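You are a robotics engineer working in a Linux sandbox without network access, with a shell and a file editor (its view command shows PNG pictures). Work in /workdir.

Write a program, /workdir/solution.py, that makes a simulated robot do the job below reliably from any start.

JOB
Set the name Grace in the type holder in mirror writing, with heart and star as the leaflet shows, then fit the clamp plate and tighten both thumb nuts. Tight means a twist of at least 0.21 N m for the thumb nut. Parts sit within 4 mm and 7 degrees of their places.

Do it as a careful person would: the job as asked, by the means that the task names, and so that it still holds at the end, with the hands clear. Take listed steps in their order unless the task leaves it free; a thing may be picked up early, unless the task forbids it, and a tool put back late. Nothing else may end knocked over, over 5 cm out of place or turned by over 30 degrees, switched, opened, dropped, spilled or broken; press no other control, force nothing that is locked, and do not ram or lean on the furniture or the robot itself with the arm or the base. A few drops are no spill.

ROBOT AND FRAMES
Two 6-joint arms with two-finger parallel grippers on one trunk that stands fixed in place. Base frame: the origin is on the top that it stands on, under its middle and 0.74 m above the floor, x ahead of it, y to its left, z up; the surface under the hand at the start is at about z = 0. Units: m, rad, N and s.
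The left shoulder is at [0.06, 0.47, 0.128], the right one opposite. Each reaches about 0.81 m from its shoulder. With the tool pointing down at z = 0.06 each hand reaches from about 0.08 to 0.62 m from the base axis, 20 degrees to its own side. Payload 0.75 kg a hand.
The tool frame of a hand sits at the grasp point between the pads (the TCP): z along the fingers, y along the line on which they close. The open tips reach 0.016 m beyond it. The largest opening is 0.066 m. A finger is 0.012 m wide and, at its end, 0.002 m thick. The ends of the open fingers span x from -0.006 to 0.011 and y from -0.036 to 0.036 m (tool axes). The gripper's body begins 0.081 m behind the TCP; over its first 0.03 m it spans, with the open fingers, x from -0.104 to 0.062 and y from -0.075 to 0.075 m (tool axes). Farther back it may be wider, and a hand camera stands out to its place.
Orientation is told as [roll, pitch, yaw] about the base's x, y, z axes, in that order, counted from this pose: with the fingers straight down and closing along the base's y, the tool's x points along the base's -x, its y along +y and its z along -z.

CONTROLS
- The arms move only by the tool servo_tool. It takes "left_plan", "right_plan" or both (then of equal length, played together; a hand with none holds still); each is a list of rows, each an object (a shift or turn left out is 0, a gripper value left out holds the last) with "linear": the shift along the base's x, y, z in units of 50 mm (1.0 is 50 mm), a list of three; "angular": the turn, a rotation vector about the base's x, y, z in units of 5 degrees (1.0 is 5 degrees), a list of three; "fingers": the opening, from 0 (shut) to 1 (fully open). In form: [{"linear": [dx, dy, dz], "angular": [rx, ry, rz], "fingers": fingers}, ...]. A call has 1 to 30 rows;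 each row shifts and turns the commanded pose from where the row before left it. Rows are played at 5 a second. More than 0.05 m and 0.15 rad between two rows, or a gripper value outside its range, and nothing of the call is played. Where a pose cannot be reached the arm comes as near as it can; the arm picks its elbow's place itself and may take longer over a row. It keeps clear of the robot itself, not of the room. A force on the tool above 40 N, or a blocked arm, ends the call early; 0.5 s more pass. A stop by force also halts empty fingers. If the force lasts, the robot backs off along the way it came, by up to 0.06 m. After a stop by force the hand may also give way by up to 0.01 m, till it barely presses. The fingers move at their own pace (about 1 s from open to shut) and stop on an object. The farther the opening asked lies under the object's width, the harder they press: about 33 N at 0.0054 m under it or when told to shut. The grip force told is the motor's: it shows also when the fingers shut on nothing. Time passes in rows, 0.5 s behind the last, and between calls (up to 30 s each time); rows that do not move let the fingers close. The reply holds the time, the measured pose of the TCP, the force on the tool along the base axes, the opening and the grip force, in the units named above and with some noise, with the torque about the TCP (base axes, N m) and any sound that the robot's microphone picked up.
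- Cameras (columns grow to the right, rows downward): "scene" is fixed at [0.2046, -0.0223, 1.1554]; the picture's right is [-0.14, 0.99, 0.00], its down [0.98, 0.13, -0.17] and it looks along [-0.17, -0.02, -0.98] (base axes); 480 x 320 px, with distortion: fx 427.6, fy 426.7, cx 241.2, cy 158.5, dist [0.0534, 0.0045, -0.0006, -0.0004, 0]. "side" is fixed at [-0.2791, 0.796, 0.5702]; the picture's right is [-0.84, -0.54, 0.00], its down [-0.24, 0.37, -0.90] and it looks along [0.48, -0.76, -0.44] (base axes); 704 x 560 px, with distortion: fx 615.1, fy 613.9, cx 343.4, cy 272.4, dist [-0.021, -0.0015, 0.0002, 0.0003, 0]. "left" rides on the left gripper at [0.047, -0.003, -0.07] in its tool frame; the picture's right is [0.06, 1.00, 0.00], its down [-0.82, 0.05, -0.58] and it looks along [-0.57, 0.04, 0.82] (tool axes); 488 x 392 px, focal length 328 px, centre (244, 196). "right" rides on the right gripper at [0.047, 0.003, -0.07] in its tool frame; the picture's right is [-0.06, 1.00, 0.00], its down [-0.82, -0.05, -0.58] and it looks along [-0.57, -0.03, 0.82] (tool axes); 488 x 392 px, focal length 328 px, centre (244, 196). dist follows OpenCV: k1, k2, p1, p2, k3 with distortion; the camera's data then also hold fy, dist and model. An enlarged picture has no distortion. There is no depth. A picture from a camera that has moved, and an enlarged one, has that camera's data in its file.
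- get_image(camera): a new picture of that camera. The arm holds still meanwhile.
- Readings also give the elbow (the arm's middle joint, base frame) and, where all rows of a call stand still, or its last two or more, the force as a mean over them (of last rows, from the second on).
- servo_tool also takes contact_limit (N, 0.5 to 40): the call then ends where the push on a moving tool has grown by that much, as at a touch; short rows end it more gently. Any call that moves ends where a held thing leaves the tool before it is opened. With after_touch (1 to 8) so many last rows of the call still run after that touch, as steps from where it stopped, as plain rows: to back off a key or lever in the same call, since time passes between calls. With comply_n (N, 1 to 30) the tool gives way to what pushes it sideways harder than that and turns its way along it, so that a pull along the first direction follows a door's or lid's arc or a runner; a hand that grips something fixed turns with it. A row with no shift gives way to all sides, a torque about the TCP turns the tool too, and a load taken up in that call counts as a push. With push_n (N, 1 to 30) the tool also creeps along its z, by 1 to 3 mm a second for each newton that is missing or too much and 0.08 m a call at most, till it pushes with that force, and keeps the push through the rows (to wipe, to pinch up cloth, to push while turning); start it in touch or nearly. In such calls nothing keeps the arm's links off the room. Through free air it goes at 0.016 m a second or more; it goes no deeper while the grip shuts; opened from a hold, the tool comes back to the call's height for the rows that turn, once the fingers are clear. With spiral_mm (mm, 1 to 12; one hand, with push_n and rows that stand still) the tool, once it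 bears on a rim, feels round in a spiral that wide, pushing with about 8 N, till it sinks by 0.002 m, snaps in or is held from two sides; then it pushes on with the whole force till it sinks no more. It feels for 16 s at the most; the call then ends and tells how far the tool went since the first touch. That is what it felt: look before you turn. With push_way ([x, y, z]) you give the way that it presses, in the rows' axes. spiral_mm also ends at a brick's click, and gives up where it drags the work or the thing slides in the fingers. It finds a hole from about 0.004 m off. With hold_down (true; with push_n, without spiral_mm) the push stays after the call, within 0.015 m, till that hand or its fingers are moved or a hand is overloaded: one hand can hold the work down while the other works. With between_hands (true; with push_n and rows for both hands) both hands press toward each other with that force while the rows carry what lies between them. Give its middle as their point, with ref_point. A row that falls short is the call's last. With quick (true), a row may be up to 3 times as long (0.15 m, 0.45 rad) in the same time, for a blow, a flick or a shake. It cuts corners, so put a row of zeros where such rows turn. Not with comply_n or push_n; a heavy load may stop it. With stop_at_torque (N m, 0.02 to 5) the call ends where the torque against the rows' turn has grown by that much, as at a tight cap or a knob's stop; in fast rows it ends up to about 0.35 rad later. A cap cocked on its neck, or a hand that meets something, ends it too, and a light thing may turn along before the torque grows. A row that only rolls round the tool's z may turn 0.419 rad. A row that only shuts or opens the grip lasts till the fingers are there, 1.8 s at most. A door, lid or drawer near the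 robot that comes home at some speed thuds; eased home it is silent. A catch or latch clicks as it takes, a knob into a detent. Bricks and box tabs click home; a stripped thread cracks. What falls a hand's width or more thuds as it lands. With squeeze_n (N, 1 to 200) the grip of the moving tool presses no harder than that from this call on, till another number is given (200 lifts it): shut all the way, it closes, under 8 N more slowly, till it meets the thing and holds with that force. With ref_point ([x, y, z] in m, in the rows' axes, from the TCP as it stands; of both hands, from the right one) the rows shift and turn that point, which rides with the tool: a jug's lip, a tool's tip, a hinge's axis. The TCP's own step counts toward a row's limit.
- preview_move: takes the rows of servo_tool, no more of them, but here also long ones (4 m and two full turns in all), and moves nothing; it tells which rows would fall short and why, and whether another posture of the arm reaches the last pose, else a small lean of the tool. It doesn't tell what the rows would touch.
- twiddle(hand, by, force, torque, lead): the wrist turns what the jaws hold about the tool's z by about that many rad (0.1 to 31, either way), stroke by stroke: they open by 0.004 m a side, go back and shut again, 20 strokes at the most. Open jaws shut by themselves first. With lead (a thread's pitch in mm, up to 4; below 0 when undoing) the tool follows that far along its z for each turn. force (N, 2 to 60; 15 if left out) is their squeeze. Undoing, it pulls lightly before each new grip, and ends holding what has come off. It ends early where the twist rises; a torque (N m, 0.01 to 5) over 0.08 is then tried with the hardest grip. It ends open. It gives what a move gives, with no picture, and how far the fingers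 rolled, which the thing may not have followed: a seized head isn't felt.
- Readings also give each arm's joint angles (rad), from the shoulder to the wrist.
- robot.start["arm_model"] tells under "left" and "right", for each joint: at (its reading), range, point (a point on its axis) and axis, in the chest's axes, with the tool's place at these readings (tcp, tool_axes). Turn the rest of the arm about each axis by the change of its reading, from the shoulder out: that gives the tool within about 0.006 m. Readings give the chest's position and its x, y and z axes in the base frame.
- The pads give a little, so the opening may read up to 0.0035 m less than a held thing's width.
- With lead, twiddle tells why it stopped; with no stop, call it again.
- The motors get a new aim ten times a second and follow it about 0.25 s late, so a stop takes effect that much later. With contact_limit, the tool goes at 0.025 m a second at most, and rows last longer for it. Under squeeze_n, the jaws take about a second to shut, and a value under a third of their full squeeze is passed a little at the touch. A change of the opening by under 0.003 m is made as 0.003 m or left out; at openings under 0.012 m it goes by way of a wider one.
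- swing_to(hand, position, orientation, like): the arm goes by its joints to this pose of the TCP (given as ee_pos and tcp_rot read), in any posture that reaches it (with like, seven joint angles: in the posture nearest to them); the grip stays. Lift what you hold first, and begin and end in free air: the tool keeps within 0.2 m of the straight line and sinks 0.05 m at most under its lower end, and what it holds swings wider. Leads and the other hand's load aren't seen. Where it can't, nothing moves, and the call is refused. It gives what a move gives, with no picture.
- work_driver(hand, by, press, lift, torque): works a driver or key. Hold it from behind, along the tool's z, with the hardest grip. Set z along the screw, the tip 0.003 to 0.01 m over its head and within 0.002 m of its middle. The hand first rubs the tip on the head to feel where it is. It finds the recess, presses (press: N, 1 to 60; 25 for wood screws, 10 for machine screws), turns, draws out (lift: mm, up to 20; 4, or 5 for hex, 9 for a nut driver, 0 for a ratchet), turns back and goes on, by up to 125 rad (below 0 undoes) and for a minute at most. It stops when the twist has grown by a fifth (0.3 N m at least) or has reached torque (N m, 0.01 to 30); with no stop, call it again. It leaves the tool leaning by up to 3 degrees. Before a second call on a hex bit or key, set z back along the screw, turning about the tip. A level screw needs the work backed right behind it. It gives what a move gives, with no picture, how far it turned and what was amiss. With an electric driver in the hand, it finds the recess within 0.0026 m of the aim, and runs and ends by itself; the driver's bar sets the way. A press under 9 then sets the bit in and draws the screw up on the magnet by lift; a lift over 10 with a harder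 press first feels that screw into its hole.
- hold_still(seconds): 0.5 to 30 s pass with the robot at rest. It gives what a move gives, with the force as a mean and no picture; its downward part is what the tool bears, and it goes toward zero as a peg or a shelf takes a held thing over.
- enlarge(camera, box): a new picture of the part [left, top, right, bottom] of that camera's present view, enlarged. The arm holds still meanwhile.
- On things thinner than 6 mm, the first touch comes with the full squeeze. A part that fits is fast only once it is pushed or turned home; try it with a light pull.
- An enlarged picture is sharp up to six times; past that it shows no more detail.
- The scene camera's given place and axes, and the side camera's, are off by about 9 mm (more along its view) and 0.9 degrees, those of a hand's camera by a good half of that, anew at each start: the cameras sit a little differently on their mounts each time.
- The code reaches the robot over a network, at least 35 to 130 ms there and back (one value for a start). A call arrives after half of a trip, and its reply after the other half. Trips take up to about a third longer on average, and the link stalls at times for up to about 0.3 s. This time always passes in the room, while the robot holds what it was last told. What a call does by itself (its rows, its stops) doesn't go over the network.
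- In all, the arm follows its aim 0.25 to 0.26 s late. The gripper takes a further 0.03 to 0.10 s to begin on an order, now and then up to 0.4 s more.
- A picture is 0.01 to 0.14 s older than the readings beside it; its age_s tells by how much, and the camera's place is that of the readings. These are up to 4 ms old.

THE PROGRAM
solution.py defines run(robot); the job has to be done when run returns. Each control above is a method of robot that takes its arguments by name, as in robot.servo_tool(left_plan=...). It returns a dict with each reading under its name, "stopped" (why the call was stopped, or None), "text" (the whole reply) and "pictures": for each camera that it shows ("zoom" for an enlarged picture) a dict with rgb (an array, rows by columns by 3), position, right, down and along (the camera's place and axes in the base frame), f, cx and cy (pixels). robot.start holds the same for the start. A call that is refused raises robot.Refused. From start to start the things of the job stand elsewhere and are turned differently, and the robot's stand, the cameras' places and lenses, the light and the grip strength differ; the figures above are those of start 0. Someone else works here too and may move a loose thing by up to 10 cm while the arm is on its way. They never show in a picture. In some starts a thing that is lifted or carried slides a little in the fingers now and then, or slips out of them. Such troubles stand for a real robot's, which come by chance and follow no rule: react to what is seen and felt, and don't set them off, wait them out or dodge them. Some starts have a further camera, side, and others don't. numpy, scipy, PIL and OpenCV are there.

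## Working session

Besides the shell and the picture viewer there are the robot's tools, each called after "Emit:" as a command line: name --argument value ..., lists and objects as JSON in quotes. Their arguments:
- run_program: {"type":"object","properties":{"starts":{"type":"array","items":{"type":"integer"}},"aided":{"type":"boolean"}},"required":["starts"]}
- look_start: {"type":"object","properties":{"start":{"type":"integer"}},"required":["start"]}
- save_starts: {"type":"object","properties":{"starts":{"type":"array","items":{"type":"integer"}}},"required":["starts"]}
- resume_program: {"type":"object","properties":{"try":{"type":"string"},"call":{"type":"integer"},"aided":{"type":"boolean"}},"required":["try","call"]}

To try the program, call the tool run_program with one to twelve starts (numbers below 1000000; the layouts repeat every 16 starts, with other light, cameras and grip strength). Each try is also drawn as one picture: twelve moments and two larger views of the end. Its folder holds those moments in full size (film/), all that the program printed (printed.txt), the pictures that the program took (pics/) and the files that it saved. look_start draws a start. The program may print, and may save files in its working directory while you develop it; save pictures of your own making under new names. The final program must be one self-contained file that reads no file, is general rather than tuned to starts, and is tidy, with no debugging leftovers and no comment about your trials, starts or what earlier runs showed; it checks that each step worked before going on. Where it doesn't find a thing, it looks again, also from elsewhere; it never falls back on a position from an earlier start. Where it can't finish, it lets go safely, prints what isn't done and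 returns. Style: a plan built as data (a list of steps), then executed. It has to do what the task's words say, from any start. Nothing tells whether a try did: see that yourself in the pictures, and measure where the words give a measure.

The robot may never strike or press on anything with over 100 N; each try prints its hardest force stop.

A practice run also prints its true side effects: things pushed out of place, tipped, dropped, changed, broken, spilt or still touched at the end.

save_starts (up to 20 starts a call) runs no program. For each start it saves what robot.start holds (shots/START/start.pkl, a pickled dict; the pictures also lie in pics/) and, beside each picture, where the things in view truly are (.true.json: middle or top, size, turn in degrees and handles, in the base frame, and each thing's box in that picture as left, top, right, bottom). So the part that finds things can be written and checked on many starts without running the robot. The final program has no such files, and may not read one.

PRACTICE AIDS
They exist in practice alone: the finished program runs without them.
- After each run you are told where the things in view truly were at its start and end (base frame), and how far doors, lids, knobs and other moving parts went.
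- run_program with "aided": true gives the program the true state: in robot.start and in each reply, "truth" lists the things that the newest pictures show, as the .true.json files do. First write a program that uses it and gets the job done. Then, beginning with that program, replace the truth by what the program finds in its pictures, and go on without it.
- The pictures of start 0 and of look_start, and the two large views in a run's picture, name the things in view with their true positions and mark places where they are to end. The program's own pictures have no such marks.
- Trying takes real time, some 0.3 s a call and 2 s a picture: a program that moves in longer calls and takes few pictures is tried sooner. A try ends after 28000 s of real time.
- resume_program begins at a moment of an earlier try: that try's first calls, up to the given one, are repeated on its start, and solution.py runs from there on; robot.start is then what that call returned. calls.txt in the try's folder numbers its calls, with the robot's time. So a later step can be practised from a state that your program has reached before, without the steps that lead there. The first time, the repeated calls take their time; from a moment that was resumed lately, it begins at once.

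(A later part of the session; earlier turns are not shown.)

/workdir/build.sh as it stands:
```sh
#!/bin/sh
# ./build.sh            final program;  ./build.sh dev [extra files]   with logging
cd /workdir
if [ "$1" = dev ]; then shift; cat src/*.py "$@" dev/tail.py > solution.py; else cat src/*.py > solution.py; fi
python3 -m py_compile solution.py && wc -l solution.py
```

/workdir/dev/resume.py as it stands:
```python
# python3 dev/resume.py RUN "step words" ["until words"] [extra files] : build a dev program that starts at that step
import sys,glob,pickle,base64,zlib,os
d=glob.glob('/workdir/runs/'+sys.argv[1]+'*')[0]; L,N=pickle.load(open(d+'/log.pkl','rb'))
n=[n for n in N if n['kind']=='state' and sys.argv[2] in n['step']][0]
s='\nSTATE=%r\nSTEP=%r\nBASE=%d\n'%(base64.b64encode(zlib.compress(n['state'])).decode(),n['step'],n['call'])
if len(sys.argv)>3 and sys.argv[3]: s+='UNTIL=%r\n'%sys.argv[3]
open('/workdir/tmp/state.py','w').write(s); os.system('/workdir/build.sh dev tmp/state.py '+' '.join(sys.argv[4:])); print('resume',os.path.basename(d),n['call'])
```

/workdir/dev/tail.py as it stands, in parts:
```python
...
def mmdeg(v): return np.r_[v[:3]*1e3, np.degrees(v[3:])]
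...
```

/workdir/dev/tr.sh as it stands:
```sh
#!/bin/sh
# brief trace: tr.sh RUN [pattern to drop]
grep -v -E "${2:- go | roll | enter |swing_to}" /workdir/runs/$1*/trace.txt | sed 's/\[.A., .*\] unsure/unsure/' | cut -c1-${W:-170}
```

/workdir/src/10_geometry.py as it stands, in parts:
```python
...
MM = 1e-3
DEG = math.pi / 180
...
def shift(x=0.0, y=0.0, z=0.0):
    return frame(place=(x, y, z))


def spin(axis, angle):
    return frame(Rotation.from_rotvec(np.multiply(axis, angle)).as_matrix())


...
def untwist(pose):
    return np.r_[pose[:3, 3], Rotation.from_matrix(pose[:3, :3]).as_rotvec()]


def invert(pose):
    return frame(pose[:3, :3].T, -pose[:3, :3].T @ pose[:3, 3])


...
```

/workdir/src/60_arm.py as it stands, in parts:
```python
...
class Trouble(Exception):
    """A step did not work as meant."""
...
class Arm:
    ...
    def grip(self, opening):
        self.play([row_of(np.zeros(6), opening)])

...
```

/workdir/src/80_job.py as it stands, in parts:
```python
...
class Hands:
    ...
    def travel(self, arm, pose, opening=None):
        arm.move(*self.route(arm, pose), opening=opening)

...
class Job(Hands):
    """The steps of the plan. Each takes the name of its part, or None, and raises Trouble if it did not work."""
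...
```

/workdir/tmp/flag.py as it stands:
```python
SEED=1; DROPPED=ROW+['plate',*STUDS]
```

Emit:
resume_program --try "056_start154" --call 504

```text
start 154: the program ran to its end; ended at 737 s after 125 calls; force stops 0; side effects: none; picture: runs/057_start154/film.png
truly, at the start (base frame, m): star type middle [0.209, 0.04, 0.017], turned -61.0 degrees; letter e type middle [0.201, 0.161, 0.017], turned -64.0 degrees; letter c type middle [0.3, 0.09, 0.017], turned -61.0 degrees; letter a type middle [0.246, 0.186, 0.017], turned -64.0 degrees; letter r type middle [0.155, 0.135, 0.017], turned -64.0 degrees; letter g type middle [0.227, 0.113, 0.017], turned -58.0 degrees; heart type middle [0.182, 0.088, 0.017], turned -58.0 degrees; clamp plate middle [0.41, -0.135, 0.003], turned -85.0 degrees; thumb nut middle [0.148, -0.37, 0.008], turned -171.0 degrees; thumb nut middle [0.485, -0.223, 0.008], turned -71.0 degrees; type holder middle [0.3, -0.263, 0.024], turned -90.0 degrees; letter k type middle [0.254, 0.065, 0.017], turned -61.0 degrees; letter b type middle [0.273, 0.138, 0.017], turned -58.0 degrees; plate rest middle [0.41, -0.37, 0.007], turned -90.0 degrees; type case middle [0.227, 0.113, 0.004], turned -61.0 degrees; leaflet middle [0.641, -0.137, 0.133], turned -89.0 degrees
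truly, at the end (base frame, m): star type middle [0.301, -0.146, 0.03], turned -90.0 degrees; letter e type middle [0.301, -0.164, 0.03], turned -90.0 degrees; letter c type middle [0.301, -0.18, 0.03], turned -90.0 degrees; letter a type middle [0.301, -0.197, 0.03], turned -90.0 degrees; letter r type middle [0.3, -0.215, 0.03], turned -90.0 degrees; letter g type middle [0.3, -0.233, 0.03], turned -90.0 degrees; heart type middle [0.301, -0.252, 0.03], turned -90.0 degrees; clamp plate middle [0.301, -0.199, 0.029], turned -90.0 degrees; thumb nut middle [0.148, -0.37, 0.008], turned -171.0 degrees; thumb nut middle [0.485, -0.223, 0.008], turned -71.0 degrees; type holder middle [0.3, -0.262, 0.024], turned -90.0 degrees; letter b type middle [0.273, 0.138, 0.017], turned -58.0 degrees; type case middle [0.227, 0.113, 0.004], turned -61.0 degrees; plate rest middle [0.422, -0.371, 0.007], turned -98.0 degrees; letter k type middle [0.254, 0.065, 0.017], turned -61.0 degrees
53 t654 ## fit the clamp plate: the fingers had no room round plate
125 t737 ## Done.
calls 126 time 737.3 cpu 37.7
```

```bash
cd /workdir && cat > dev/e18.py <<'E'

# dev: drop the plate several times on purpose round the holder
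import random as _random
TRIES=14; _left=[3]; _hover0=Job.hover
def _hover1(s,goal,marks):
    arm=s.right
    if arm.load=='plate' and _left[0]>0:
        if _left[0]==3: _random.seed(int(abs(s.world.poses['holder'][0,3])*1e6)+SEED)
        _left[0]-=1; u=_random.uniform
        y=_random.choice([u(-15,15),u(15,45),u(45,70),-u(15,45)]); off=shift(u(-30,30)*MM,y*MM)@spin(Z,u(-15,15)*DEG)
        s.travel(arm,s.world.poses['holder']@off@goal@invert(arm.hold))
        arm.grip(60*MM); arm.grip(0)
        raise Trouble('dropped on purpose at %s'%mmdeg(untwist(off)).round())
    return _hover0(s,goal,marks)
Job.hover=_hover1
E
echo "SEED=1" > tmp/flag.py; python3 dev/resume.py 056_start155 "fit the clamp" "fit the clamp plate" tmp/flag.py dev/e18.py; for s in 152 156 157 158 160 161 162 163; do grep "STEP fit the" runs/056_start$s/trace.txt; done
```

```text
1818 solution.py
resume 056_start155 377
446 t540 STEP fit the clamp plate
403 t497 STEP fit the clamp plate
416 t507 STEP fit the clamp plate
474 t600 STEP fit the clamp plate
427 t518 STEP fit the clamp plate
407 t483 STEP fit the clamp plate
425 t515 STEP fit the clamp plate
521 t612 STEP fit the clamp plate
```

Emit:
resume_program --try "056_start155" --call 377

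```text
start 155: the program ran to its end; ended at 934 s after 346 calls; force stops 0; side effects: none; picture: runs/058_start155/film.png
truly, at the start (base frame, m): star type middle [0.269, -0.006, 0.017], turned -74.0 degrees; letter e type middle [0.289, 0.114, 0.017], turned -77.0 degrees; letter c type middle [0.369, 0.023, 0.017], turned -74.0 degrees; letter a type middle [0.339, 0.128, 0.017], turned -77.0 degrees; letter r type middle [0.239, 0.1, 0.017], turned -77.0 degrees; letter g type middle [0.304, 0.061, 0.017], turned -71.0 degrees; heart type middle [0.254, 0.047, 0.017], turned -71.0 degrees; clamp plate middle [0.431, -0.305, 0.011], turned -96.0 degrees; thumb nut middle [0.157, -0.206, 0.008], turned 173.0 degrees; thumb nut middle [0.385, -0.109, 0.008], turned 176.0 degrees; letter b type middle [0.354, 0.076, 0.017], turned -71.0 degrees; letter k type middle [0.319, 0.008, 0.017], turned -74.0 degrees; type case middle [0.304, 0.061, 0.004], turned -74.0 degrees; type holder middle [0.3, -0.263, 0.024], turned -90.0 degrees; leaflet middle [0.641, -0.137, 0.133], turned -88.0 degrees; plate rest middle [0.41, -0.431, 0.007], turned -79.0 degrees
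truly, at the end (base frame, m): star type middle [0.3, -0.146, 0.03], turned -90.0 degrees; letter e type middle [0.3, -0.164, 0.03], turned -90.0 degrees; letter c type middle [0.3, -0.179, 0.03], turned -90.0 degrees; letter a type middle [0.301, -0.197, 0.03], turned -90.0 degrees; letter r type middle [0.301, -0.215, 0.03], turned -90.0 degrees; letter g type middle [0.301, -0.233, 0.03], turned -90.0 degrees; heart type middle [0.301, -0.252, 0.03], turned -90.0 degrees; clamp plate middle [0.301, -0.199, 0.029], turned -90.0 degrees; thumb nut middle [0.157, -0.206, 0.008], turned 173.0 degrees; thumb nut middle [0.411, -0.108, 0.008], turned -164.0 degrees; type holder middle [0.3, -0.262, 0.024], turned -90.0 degrees; plate rest middle [0.43, -0.433, 0.007], turned -91.0 degrees; type case middle [0.304, 0.061, 0.004], turned -74.0 degrees; letter b type middle [0.354, 0.076, 0.017], turned -71.0 degrees; letter k type middle [0.319, 0.008, 0.017], turned -74.0 degrees
22 t497 ## fit the clamp plate: dropped on purpose at [27. 15.  0.  0.  0.  3.]
72 t567 ## fit the clamp plate: the fingers had no room round plate
123 t635 ## fit the clamp plate: dropped on purpose at [-15.  37.   0.   0.   0.  -1.]
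173 t709 ## fit the clamp plate: the fingers had no room round plate
222 t776 ## fit the clamp plate: dropped on purpose at [-13.  36.   0.   0.   0.  14.]
272 t844 ## fit the clamp plate: the fingers had no room round plate
346 t934 ## Done.
calls 347 time 934.2 cpu 103.4
```

```bash
cd /workdir; python3 dev/resume.py 056_start156 "fit the clamp" "fit the clamp plate" tmp/flag.py dev/e18.py
```

```text
1818 solution.py
resume 056_start156 403
```

Emit:
resume_program --try "056_start156" --call 403

```text
start 156: the program ran to its end; ended at 959 s after 336 calls; force stops 0; side effects: none; picture: runs/059_start156/film.png
truly, at the start (base frame, m): star type middle [0.156, 0.092, 0.017], turned -112.0 degrees; letter e type middle [0.246, 0.174, 0.017], turned -115.0 degrees; letter c type middle [0.252, 0.053, 0.017], turned -112.0 degrees; letter a type middle [0.294, 0.154, 0.017], turned -115.0 degrees; letter r type middle [0.198, 0.194, 0.017], turned -115.0 degrees; letter g type middle [0.225, 0.123, 0.017], turned -109.0 degrees; heart type middle [0.177, 0.143, 0.017], turned -109.0 degrees; clamp plate middle [0.349, -0.218, 0.012], turned 80.0 degrees; thumb nut middle [0.103, -0.179, 0.008], turned -106.0 degrees; thumb nut middle [0.263, -0.166, 0.008], turned -64.0 degrees; letter b type middle [0.273, 0.104, 0.017], turned -109.0 degrees; type case middle [0.225, 0.123, 0.004], turned -112.0 degrees; letter k type middle [0.204, 0.072, 0.017], turned -112.0 degrees; type holder middle [0.2, -0.263, 0.024], turned -90.0 degrees; leaflet middle [0.544, -0.234, 0.133], turned -91.0 degrees; plate rest middle [0.31, -0.37, 0.007], turned -90.0 degrees
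truly, at the end (base frame, m): star type middle [0.201, -0.146, 0.03], turned -90.0 degrees; letter e type middle [0.201, -0.163, 0.03], turned -90.0 degrees; letter c type middle [0.201, -0.179, 0.03], turned -90.0 degrees; letter a type middle [0.201, -0.197, 0.03], turned -90.0 degrees; letter r type middle [0.201, -0.215, 0.03], turned -90.0 degrees; letter g type middle [0.201, -0.233, 0.03], turned -90.0 degrees; heart type middle [0.201, -0.251, 0.03], turned -90.0 degrees; clamp plate middle [0.2, -0.2, 0.029], turned 90.0 degrees; thumb nut middle [0.103, -0.179, 0.008], turned -106.0 degrees; thumb nut middle [0.332, -0.147, 0.008], turned -80.0 degrees; type holder middle [0.2, -0.262, 0.024], turned -90.0 degrees; plate rest middle [0.32, -0.371, 0.007], turned -96.0 degrees; type case middle [0.225, 0.123, 0.004], turned -112.0 degrees; letter b type middle [0.273, 0.104, 0.017], turned -109.0 degrees; letter k type middle [0.204, 0.072, 0.017], turned -112.0 degrees; leaflet middle [0.544, -0.234, 0.133], turned -91.0 degrees
17 t518 ## fit the clamp plate: dropped on purpose at [-15.  65.   0.   0.   0.  13.]
65 t588 ## fit the clamp plate: dropped on purpose at [-27.  21.   0.   0.   0.  14.]
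112 t654 ## fit the clamp plate: the fingers had no room round plate
148 t707 ## fit the clamp plate: the right hand does not come to rest over plate
186 t760 ## fit the clamp plate: the right hand does not come to rest over plate
222 t813 ## fit the clamp plate: the right hand does not come to rest over plate
270 t879 ## fit the clamp plate: dropped on purpose at [ -5.  -2.   0.   0.   0. -14.]
336 t959 ## Done.
calls 337 time 959.0 cpu 114.7
```

```bash
cd /workdir; python3 dev/resume.py 056_start160 "fit the clamp" "fit the clamp plate" tmp/flag.py dev/e18.py
```

```text
1818 solution.py
resume 056_start160 427
```

Emit:
resume_program --try "056_start160" --call 427

```text
start 160: the program ran to its end; ended at 1031 s after 533 calls; force stops 0; side effects: none; picture: runs/060_start160/film.png
truly, at the start (base frame, m): star type middle [0.094, 0.135, 0.017], turned -64.0 degrees; letter e type middle [0.092, 0.256, 0.017], turned -67.0 degrees; letter c type middle [0.187, 0.18, 0.017], turned -64.0 degrees; letter a type middle [0.139, 0.279, 0.017], turned -67.0 degrees; letter r type middle [0.046, 0.234, 0.017], turned -67.0 degrees; letter g type middle [0.117, 0.207, 0.017], turned -61.0 degrees; heart type middle [0.07, 0.184, 0.017], turned -61.0 degrees; clamp plate middle [-0.099, -0.104, 0.003], turned 4.0 degrees; thumb nut middle [0.219, 0.017, 0.008], turned -115.0 degrees; thumb nut middle [-0.035, -0.212, 0.008], turned -129.0 degrees; foil reel middle [0.45, -0.72, 0.03], turned -83.0 degrees; leaflet middle [0.361, -0.172, 0.133], turned -91.0 degrees; plate rest middle [0.21, -0.27, 0.007], turned -90.0 degrees; notebook middle [0.45, 0.52, 0.007], turned -97.0 degrees; letter b type middle [0.163, 0.23, 0.017],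 turned -61.0 degrees; letter k type middle [0.141, 0.157, 0.017], turned -64.0 degrees
truly, at the end (base frame, m): star type middle [0.1, -0.046, 0.03], turned -90.0 degrees; letter e type middle [0.1, -0.064, 0.03], turned -90.0 degrees; letter c type middle [0.1, -0.08, 0.03], turned -90.0 degrees; letter a type middle [0.1, -0.097, 0.03], turned -90.0 degrees; letter r type middle [0.1, -0.115, 0.03], turned -90.0 degrees; letter g type middle [0.1, -0.133, 0.03], turned -90.0 degrees; heart type middle [0.101, -0.152, 0.03], turned -90.0 degrees; clamp plate middle [0.1, -0.099, 0.029], turned -90.0 degrees; thumb nut middle [0.219, 0.017, 0.008], turned -115.0 degrees; thumb nut middle [-0.035, -0.212, 0.008], turned -129.0 degrees; letter b type middle [0.163, 0.23, 0.017], turned -61.0 degrees; plate rest middle [0.221, -0.271, 0.007], turned -97.0 degrees; type case middle [0.117, 0.207, 0.004], turned -64.0 degrees; letter k type middle [0.141, 0.157, 0.017], turned -64.0 degrees; leaflet middle [0.361, -0.172, 0.133], turned -91.0 degrees; type holder middle [0.1, -0.162, 0.024], turned -90.0 degrees
19 t550 ## fit the clamp plate: dropped on purpose at [-3. 28.  0.  0.  0. -3.]
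72 t620 ## fit the clamp plate: dropped on purpose at [-27.   4.   0.   0.   0.   1.]
159 t660 ## fit the clamp plate: plate is out of reach
245 t700 ## fit the clamp plate: plate is out of reach
360 t825 ## fit the clamp plate: dropped on purpose at [-23.  35.   0.   0.   0.  10.]
411 t896 ## fit the clamp plate: the fingers had no room round plate
490 t982 ## fit the clamp plate: plate does not sit right
533 t1031 ## Done.
calls 534 time 1030.7 cpu 143.4
```

```bash
cd /workdir; W=170 sh dev/tr.sh 059_start156 " roll |swing_to|take_in" | awk '$1>=100 && $1<=270' | head -50; echo; W=170 sh dev/tr.sh 060_start160 " roll |swing_to|take_in" | awk '$1>=72' | head -80
```

```text
112 t654   drag plate [ 0.99 -0.13  0.  ] [[-1.2, -0.2, -1.3], [0.1, 1.1, -0.1], [-2.1, -1.1, 1.6], [0.9, 1.2, 0.0]]
112 t654 ## fit the clamp plate: the fingers had no room round plate
146 t706   go r plate [ 2.   0.  26.8] miss [ 0.5 -0.2  5.5 -0.4 -0.1 -0.3] F [-1.7, -1.2, 5.2] PL0.87
148 t707   go r plate [ 2.   0.  26.8] miss [ 0.9 -0.7  5.5 -0.3 -0.6 -0.2] F [-4.7, -2.3, 12.6] PL0.87
148 t707 ## fit the clamp plate: the right hand does not come to rest over plate
182 t758   go r plate [ 2.   0.  26.8] miss [ 0.8 -0.2  5.6 -0.  -0.2 -0.2] F [-1.3, -1.0, 2.5] PL0.88
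184 t759   go r plate [ 2.   0.  26.8] miss [ 1.4 -0.8  5.5 -0.3 -0.3 -0.1] F [-2.4, -2.3, 7.2] PL0.90
186 t760   go r plate [ 2.   0.  26.8] miss [ 2.2 -1.8  5.1 -0.5 -0.6 -0.1] F [-5.1, -3.4, 21.3] PL0.84
186 t760 ## fit the clamp plate: the right hand does not come to rest over plate
220 t811   go r plate [ 2.   0.  26.8] miss [ 0.6  1.   5.4 -0.   0.   0.1] F [-2.4, -1.2, 8.9] PL0.89
222 t813   go r plate [ 2.   0.  26.8] miss [ 2.5 -1.2  4.9 -0.6 -0.7  0.1] F [-5.3, -2.3, 13.9] PL0.90
222 t813 ## fit the clamp plate: the right hand does not come to rest over plate
256 t864   go r plate [ 2.   0.  26.8] miss [ 2.2  0.7  1.2  0.2  0.  -0.2] F [0.6, 0.3, 2.0] PL0.88
258 t865   go r plate [ 2.   0.  26.8] miss [ 1.8 -0.2  0.5  0.  -0.1  0.2] F [0.1, 2.3, 2.3] PL0.86
261 t868   go r plate [ 2.   0.  16.8] miss [-0.5  0.2 -0.2  0.   0.2  0.1] F [-0.3, -0.8, 2.5] PL0.92
264 t870   go r plate [ 2.   0.  16.8] miss [-0.2 -0.6 -0.1  0.   0.1 -0.1] F [0.5, 0.3, 0.0] PL0.90
267 t873   pick right plate True [ -1.8   0.  -16.7  -0.1  -0.3   0.1] 0.0437
270 t879 ## fit the clamp plate: dropped on purpose at [ -5.  -2.   0.   0.   0. -14.]

72 t620 ## fit the clamp plate: dropped on purpose at [-27.   4.   0.   0.   0.   1.]
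123 t660   pick right plate False [  0.   0.   0.   0. 180.   0.] 0.04
129 t660   pick left plate False [  0.   0.   0.   0. 180.   0.] 0.04
135 t660   pick right plate False [  0.   0.   0.   0. 180.   0.] 0.04
147 t660   pick left plate False [  0.   0.   0.   0. 180.   0.] 0.04
159 t660   pick right plate False [  0.   0.   0.   0. 180.   0.] 0.04
159 t660   pick left plate False [  0.   0.   0.   0. 180.   0.] 0.04
159 t660   pick right plate False [  0.   0.   0.   0. 180.   0.] 0.04
159 t660   pick left plate False [  0.   0.   0.   0. 180.   0.] 0.04
159 t660   pick right plate False [  0.   0.   0.   0. 180.   0.] 0.04
159 t660 ## fit the clamp plate: plate is out of reach
209 t700   pick right plate False [  0.   0.   0.   0. 180.   0.] 0.04
215 t700   pick left plate False [  0.   0.   0.   0. 180.   0.] 0.04
221 t700   pick right plate False [  0.   0.   0.   0. 180.   0.] 0.04
233 t700   pick left plate False [  0.   0.   0.   0. 180.   0.] 0.04
245 t700   pick right plate False [  0.   0.   0.   0. 180.   0.] 0.04
245 t700   pick left plate False [  0.   0.   0.   0. 180.   0.] 0.04
245 t700   pick right plate False [  0.   0.   0.   0. 180.   0.] 0.04
245 t700   pick left plate False [  0.   0.   0.   0. 180.   0.] 0.04
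245 t700   pick right plate False [  0.   0.   0.   0. 180.   0.] 0.04
245 t700 ## fit the clamp plate: plate is out of reach
346 t807   go r plate [ 2.   0.  26.8] miss [-5.7  4.5 -3.  -5.3  0.5 -0. ] F [-0.8, -0.5, -0.9] PL0.93
348 t809   go r plate [ 2.   0.  26.8] miss [-1.6  1.4 -3.1 -0.5  0.1 -0. ] F [0.8, -0.3, -0.1] PL0.83
351 t811   go r plate [ 2.   0.  16.8] miss [-1.3  0.8 -1.7 -0.2  0.  -0. ] F [-0.1, 0.7, -0.1] PL0.85
354 t814   go r plate [ 2.   0.  16.8] miss [-1.3 -0.1 -0.6  0.   0.   0.2] F [0.3, -0.6, -1.5] PL0.75 PL0.81
357 t820   pick right plate True [ -0.6   0.2 -16.   -0.    0.3  -0.2] 0.0437
360 t825 ## fit the clamp plate: dropped on purpose at [-23.  35.   0.   0.   0.  10.]
411 t896   drag plate [ 1.   -0.01  0.  ] [[0.6, 2.1, 0.6], [1.1, 1.2, 1.0], [-2.2, -3.1, 2.2], [1.5, 0.9, -0.4]]
411 t896 ## fit the clamp plate: the fingers had no room round plate
449 t947   go r plate [ 2.   0.  26.8] miss [ 0.2  0.6  0.4 -0.1  0.3  0.1] F [0.8, -0.3, 0.0] PL0.88
452 t950   go r plate [ 2.   0.  16.8] miss [ 0.8  1.   0.5 -0.   0.2  0. ] F [0.2, -0.2, -1.4] PL0.91
455 t952   go r plate [ 2.   0.  16.8] miss [ 0.9  1.2  0.4  0.  -0.3  0.1] F [-0.4, 0.9, -0.4] PL0.92
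458 t955   pick right plate True [ -3.   -0.  -17.2   0.    0.1  -0.1] 0.0437
460 t958   hover PL0.80 PL0.80 st0.86 E0.82 C0.92 A0.87 R0.80 rowX [-54.7 -36.8 -20.7  -3.   15.   33.1  52.2]
462 t960   go r holder [ 0.  0. 22.] miss [-0.8 -1.   1.4 -0.1  0.1 -0.3] F [0.6, -1.8, -3.2] PL0.80 st0.85 E0.85 C0.82 A0.84 R0.80
462 t960   enter [ 0.4  0.  16. ]
464 t961   go r holder [ 0.4  0.  18. ] miss [ 0.2 -0.4  1.3  0.3 -0.1 -0. ] F [0.1, -0.1, -4.3] PL0.91 st0.81 E0.82 C0.83 A0.80 R0.81
466 t963   go r holder [ 0.4  0.  18. ] miss [ 1.5 -1.1 -0.6  0.  -0.2 -0.1] F [0.2, 0.6, -4.5] PL0.92 st0.88 E0.86 C0.87 A0.92 R0.91
468 t964   go r holder [ 0.4  0.  18. ] miss [ 0.9 -0.1 -0.4 -0.3 -0.1  0. ] F [0.7, 0.2, -4.0] PL0.86 st0.78 E0.83 C0.88 A0.84 R0.86
470 t966   go r holder [ 0.4  0.  12.6] miss [-0.3 -0.6  3.1 -0.1  0.1  0.1] F [-0.3, 1.3, -2.5] PL0.89 st0.79 E0.85 C0.81 A0.88 R0.86
472 t967   go r holder [ 0.5  0.3 18. ] miss [ 0.4  0.6  1.7 -0.   0.2  0.1] F [0.7, -0.1, -3.2] PL0.80 st0.83 E0.80 C0.81 A0.82 R0.77
474 t968   go r holder [ 0.5  0.3 18. ] miss [-0.4 -0.2  1.5 -0.   0.3  0.1] F [-0.5, 0.1, -3.2] PL0.88 st0.84 E0.80 C0.89 A0.82 R0.86
476 t970   go r holder [ 0.5  0.3 18. ] miss [ 0.1 -0.3  1.1 -0.   0.2  0.1] F [-0.4, 0.6, -2.1] PL0.86 st0.83 E0.78 C0.83 A0.83 R0.84
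478 t971   go r holder [ 0.5  0.3 12.6] miss [ 1.5 -0.5  4.2  0.1 -0.6  0.1] F [-0.1, -0.7, 2.0] PL0.86 st0.76 E0.85 C0.82 A0.82 R0.83
480 t973   go r holder [ 0.7  0.4 18. ] miss [ 0.1  0.1  0.2 -0.1 -0.2  0.1] F [-0.3, 4.3, -2.0] PL0.86 st0.90 E0.85 C0.84 A0.89 R0.82
482 t974   go r holder [ 0.7  0.4 12.6] miss [ 0.3  0.   1.6 -0.  -1.4  0.3] F [0.3, 0.3, -3.7] PL0.58 PL0.84 st0.66 E0.83 C0.84 A0.82 R0.85
484 t976   go r holder [0.  1.5 7. ] miss [ 0.1 -0.7  1.7 -0.  -4.6  0.3] F [-0.1, 1.2, -1.0] PL0.48 PL0.83 st0.78 E0.93 C0.91 A0.86 R0.91
486 t979   go r holder [0. 1. 1.] miss [-0.6 -0.2  7.4  0.4  0.1  1.7] F [-0.4, -1.9, 5.5] PL0.48 PL0.50 st0.71 E0.93 C0.90 A0.92 R0.85
490 t982 ## fit the clamp plate: plate does not sit right
504 t1001   go r plate [ 2.   0.  26.8] miss [-0.7  0.3  0.7 -0.1 -0.2  0.2] F [-0.2, -0.7, -0.2] PL0.91
507 t1004   go r plate [ 2.   0.  16.8] miss [-1.5  0.7 -0.4 -0.1 -0.2  0.1] F [-0.2, -3.4, -1.2] PL0.87
510 t1006   go r plate [ 2.   0.  16.8] miss [-1.6 -0.3 -0.8  0.1 -0.1  0.1] F [0.0, -0.6, -0.8] PL0.88
513 t1009   pick right plate True [ -0.3   0.  -16.   -0.2   0.4  -0.1] 0.0437
515 t1011   hover PL0.81 st0.83 E0.77 C0.82 A0.87 R0.81 rowX [-54.7 -36.9 -20.8  -3.1  15.1  33.1  52.2]
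517 t1012   go r holder [ 0.  0. 22.] miss [ 0.8 -0.4  1.6  0.   0.1 -0.1] F [-1.1, -0.6, -2.7] PL0.74 PL0.77 st0.87 E0.81 C0.86 A0.86 R0.82
517 t1012   enter [ 0.4  0.  16. ]
519 t1014   go r holder [ 0.4  0.  18. ] miss [ 0.1 -0.8  0.2  0.2 -0.  -0.1] F [0.2, 1.1, -3.0] PL0.91 st0.80 E0.87 C0.81 A0.91 R0.79
521 t1015   go r holder [ 0.4  0.  18. ] miss [-0.3 -0.3  0.2  0.   0.1 -0.1] F [0.2, 3.1, -2.2] PL0.91 st0.79 E0.82 C0.85 A0.84 R0.84
523 t1017   go r holder [ 0.4  0.  12.6] miss [ 0.5 -0.2  0.8 -0.1  1.1 -0.1] F [-0.5, 0.3, -3.1] PL0.82 st0.72 E0.91 C0.80 A0.89 R0.85
525 t1019   go r holder [0.  1.5 7. ] miss [ 1.  -1.6  1.5 -0.4  0.3 -0.1] F [0.5, -1.1, -2.6] PL0.85 st0.74 E0.91 C0.87 A0.91 R0.91
527 t1020   go r holder [0. 1. 1.] miss [-0.1 -1.   0.6 -0.2  0.1 -0.1] F [-1.4, 2.2, -2.1] PL0.81 st0.85 E0.94 C0.96 A0.97 R0.93
531 t1023   check plate [ 0.1  0.3  0.3  0.2 -0.2 -0.1] PL0.90
531 t1023 STEP clear the hands
533 t1031 ## Done.
```

```bash
cd /workdir && ls && cat build.sh && wc -l src/*.py
```

```text
__pycache__
build.sh
dev
pics
runs
shots
solution.py
src
start0
tmp
#!/bin/sh
# ./build.sh            final program;  ./build.sh dev [extra files]   with logging
cd /workdir
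if [ "$1" = dev ]; then shift; cat src/*.py "$@" dev/tail.py > solution.py; else cat src/*.py > solution.py; fi
python3 -m py_compile solution.py && wc -l solution.py
   91 src/10_geometry.py
   91 src/20_shapes.py
  170 src/30_vision.py
  144 src/40_parts.py
   88 src/50_map.py
  225 src/60_arm.py
  180 src/70_survey.py
  730 src/80_job.py
 1719 total
```

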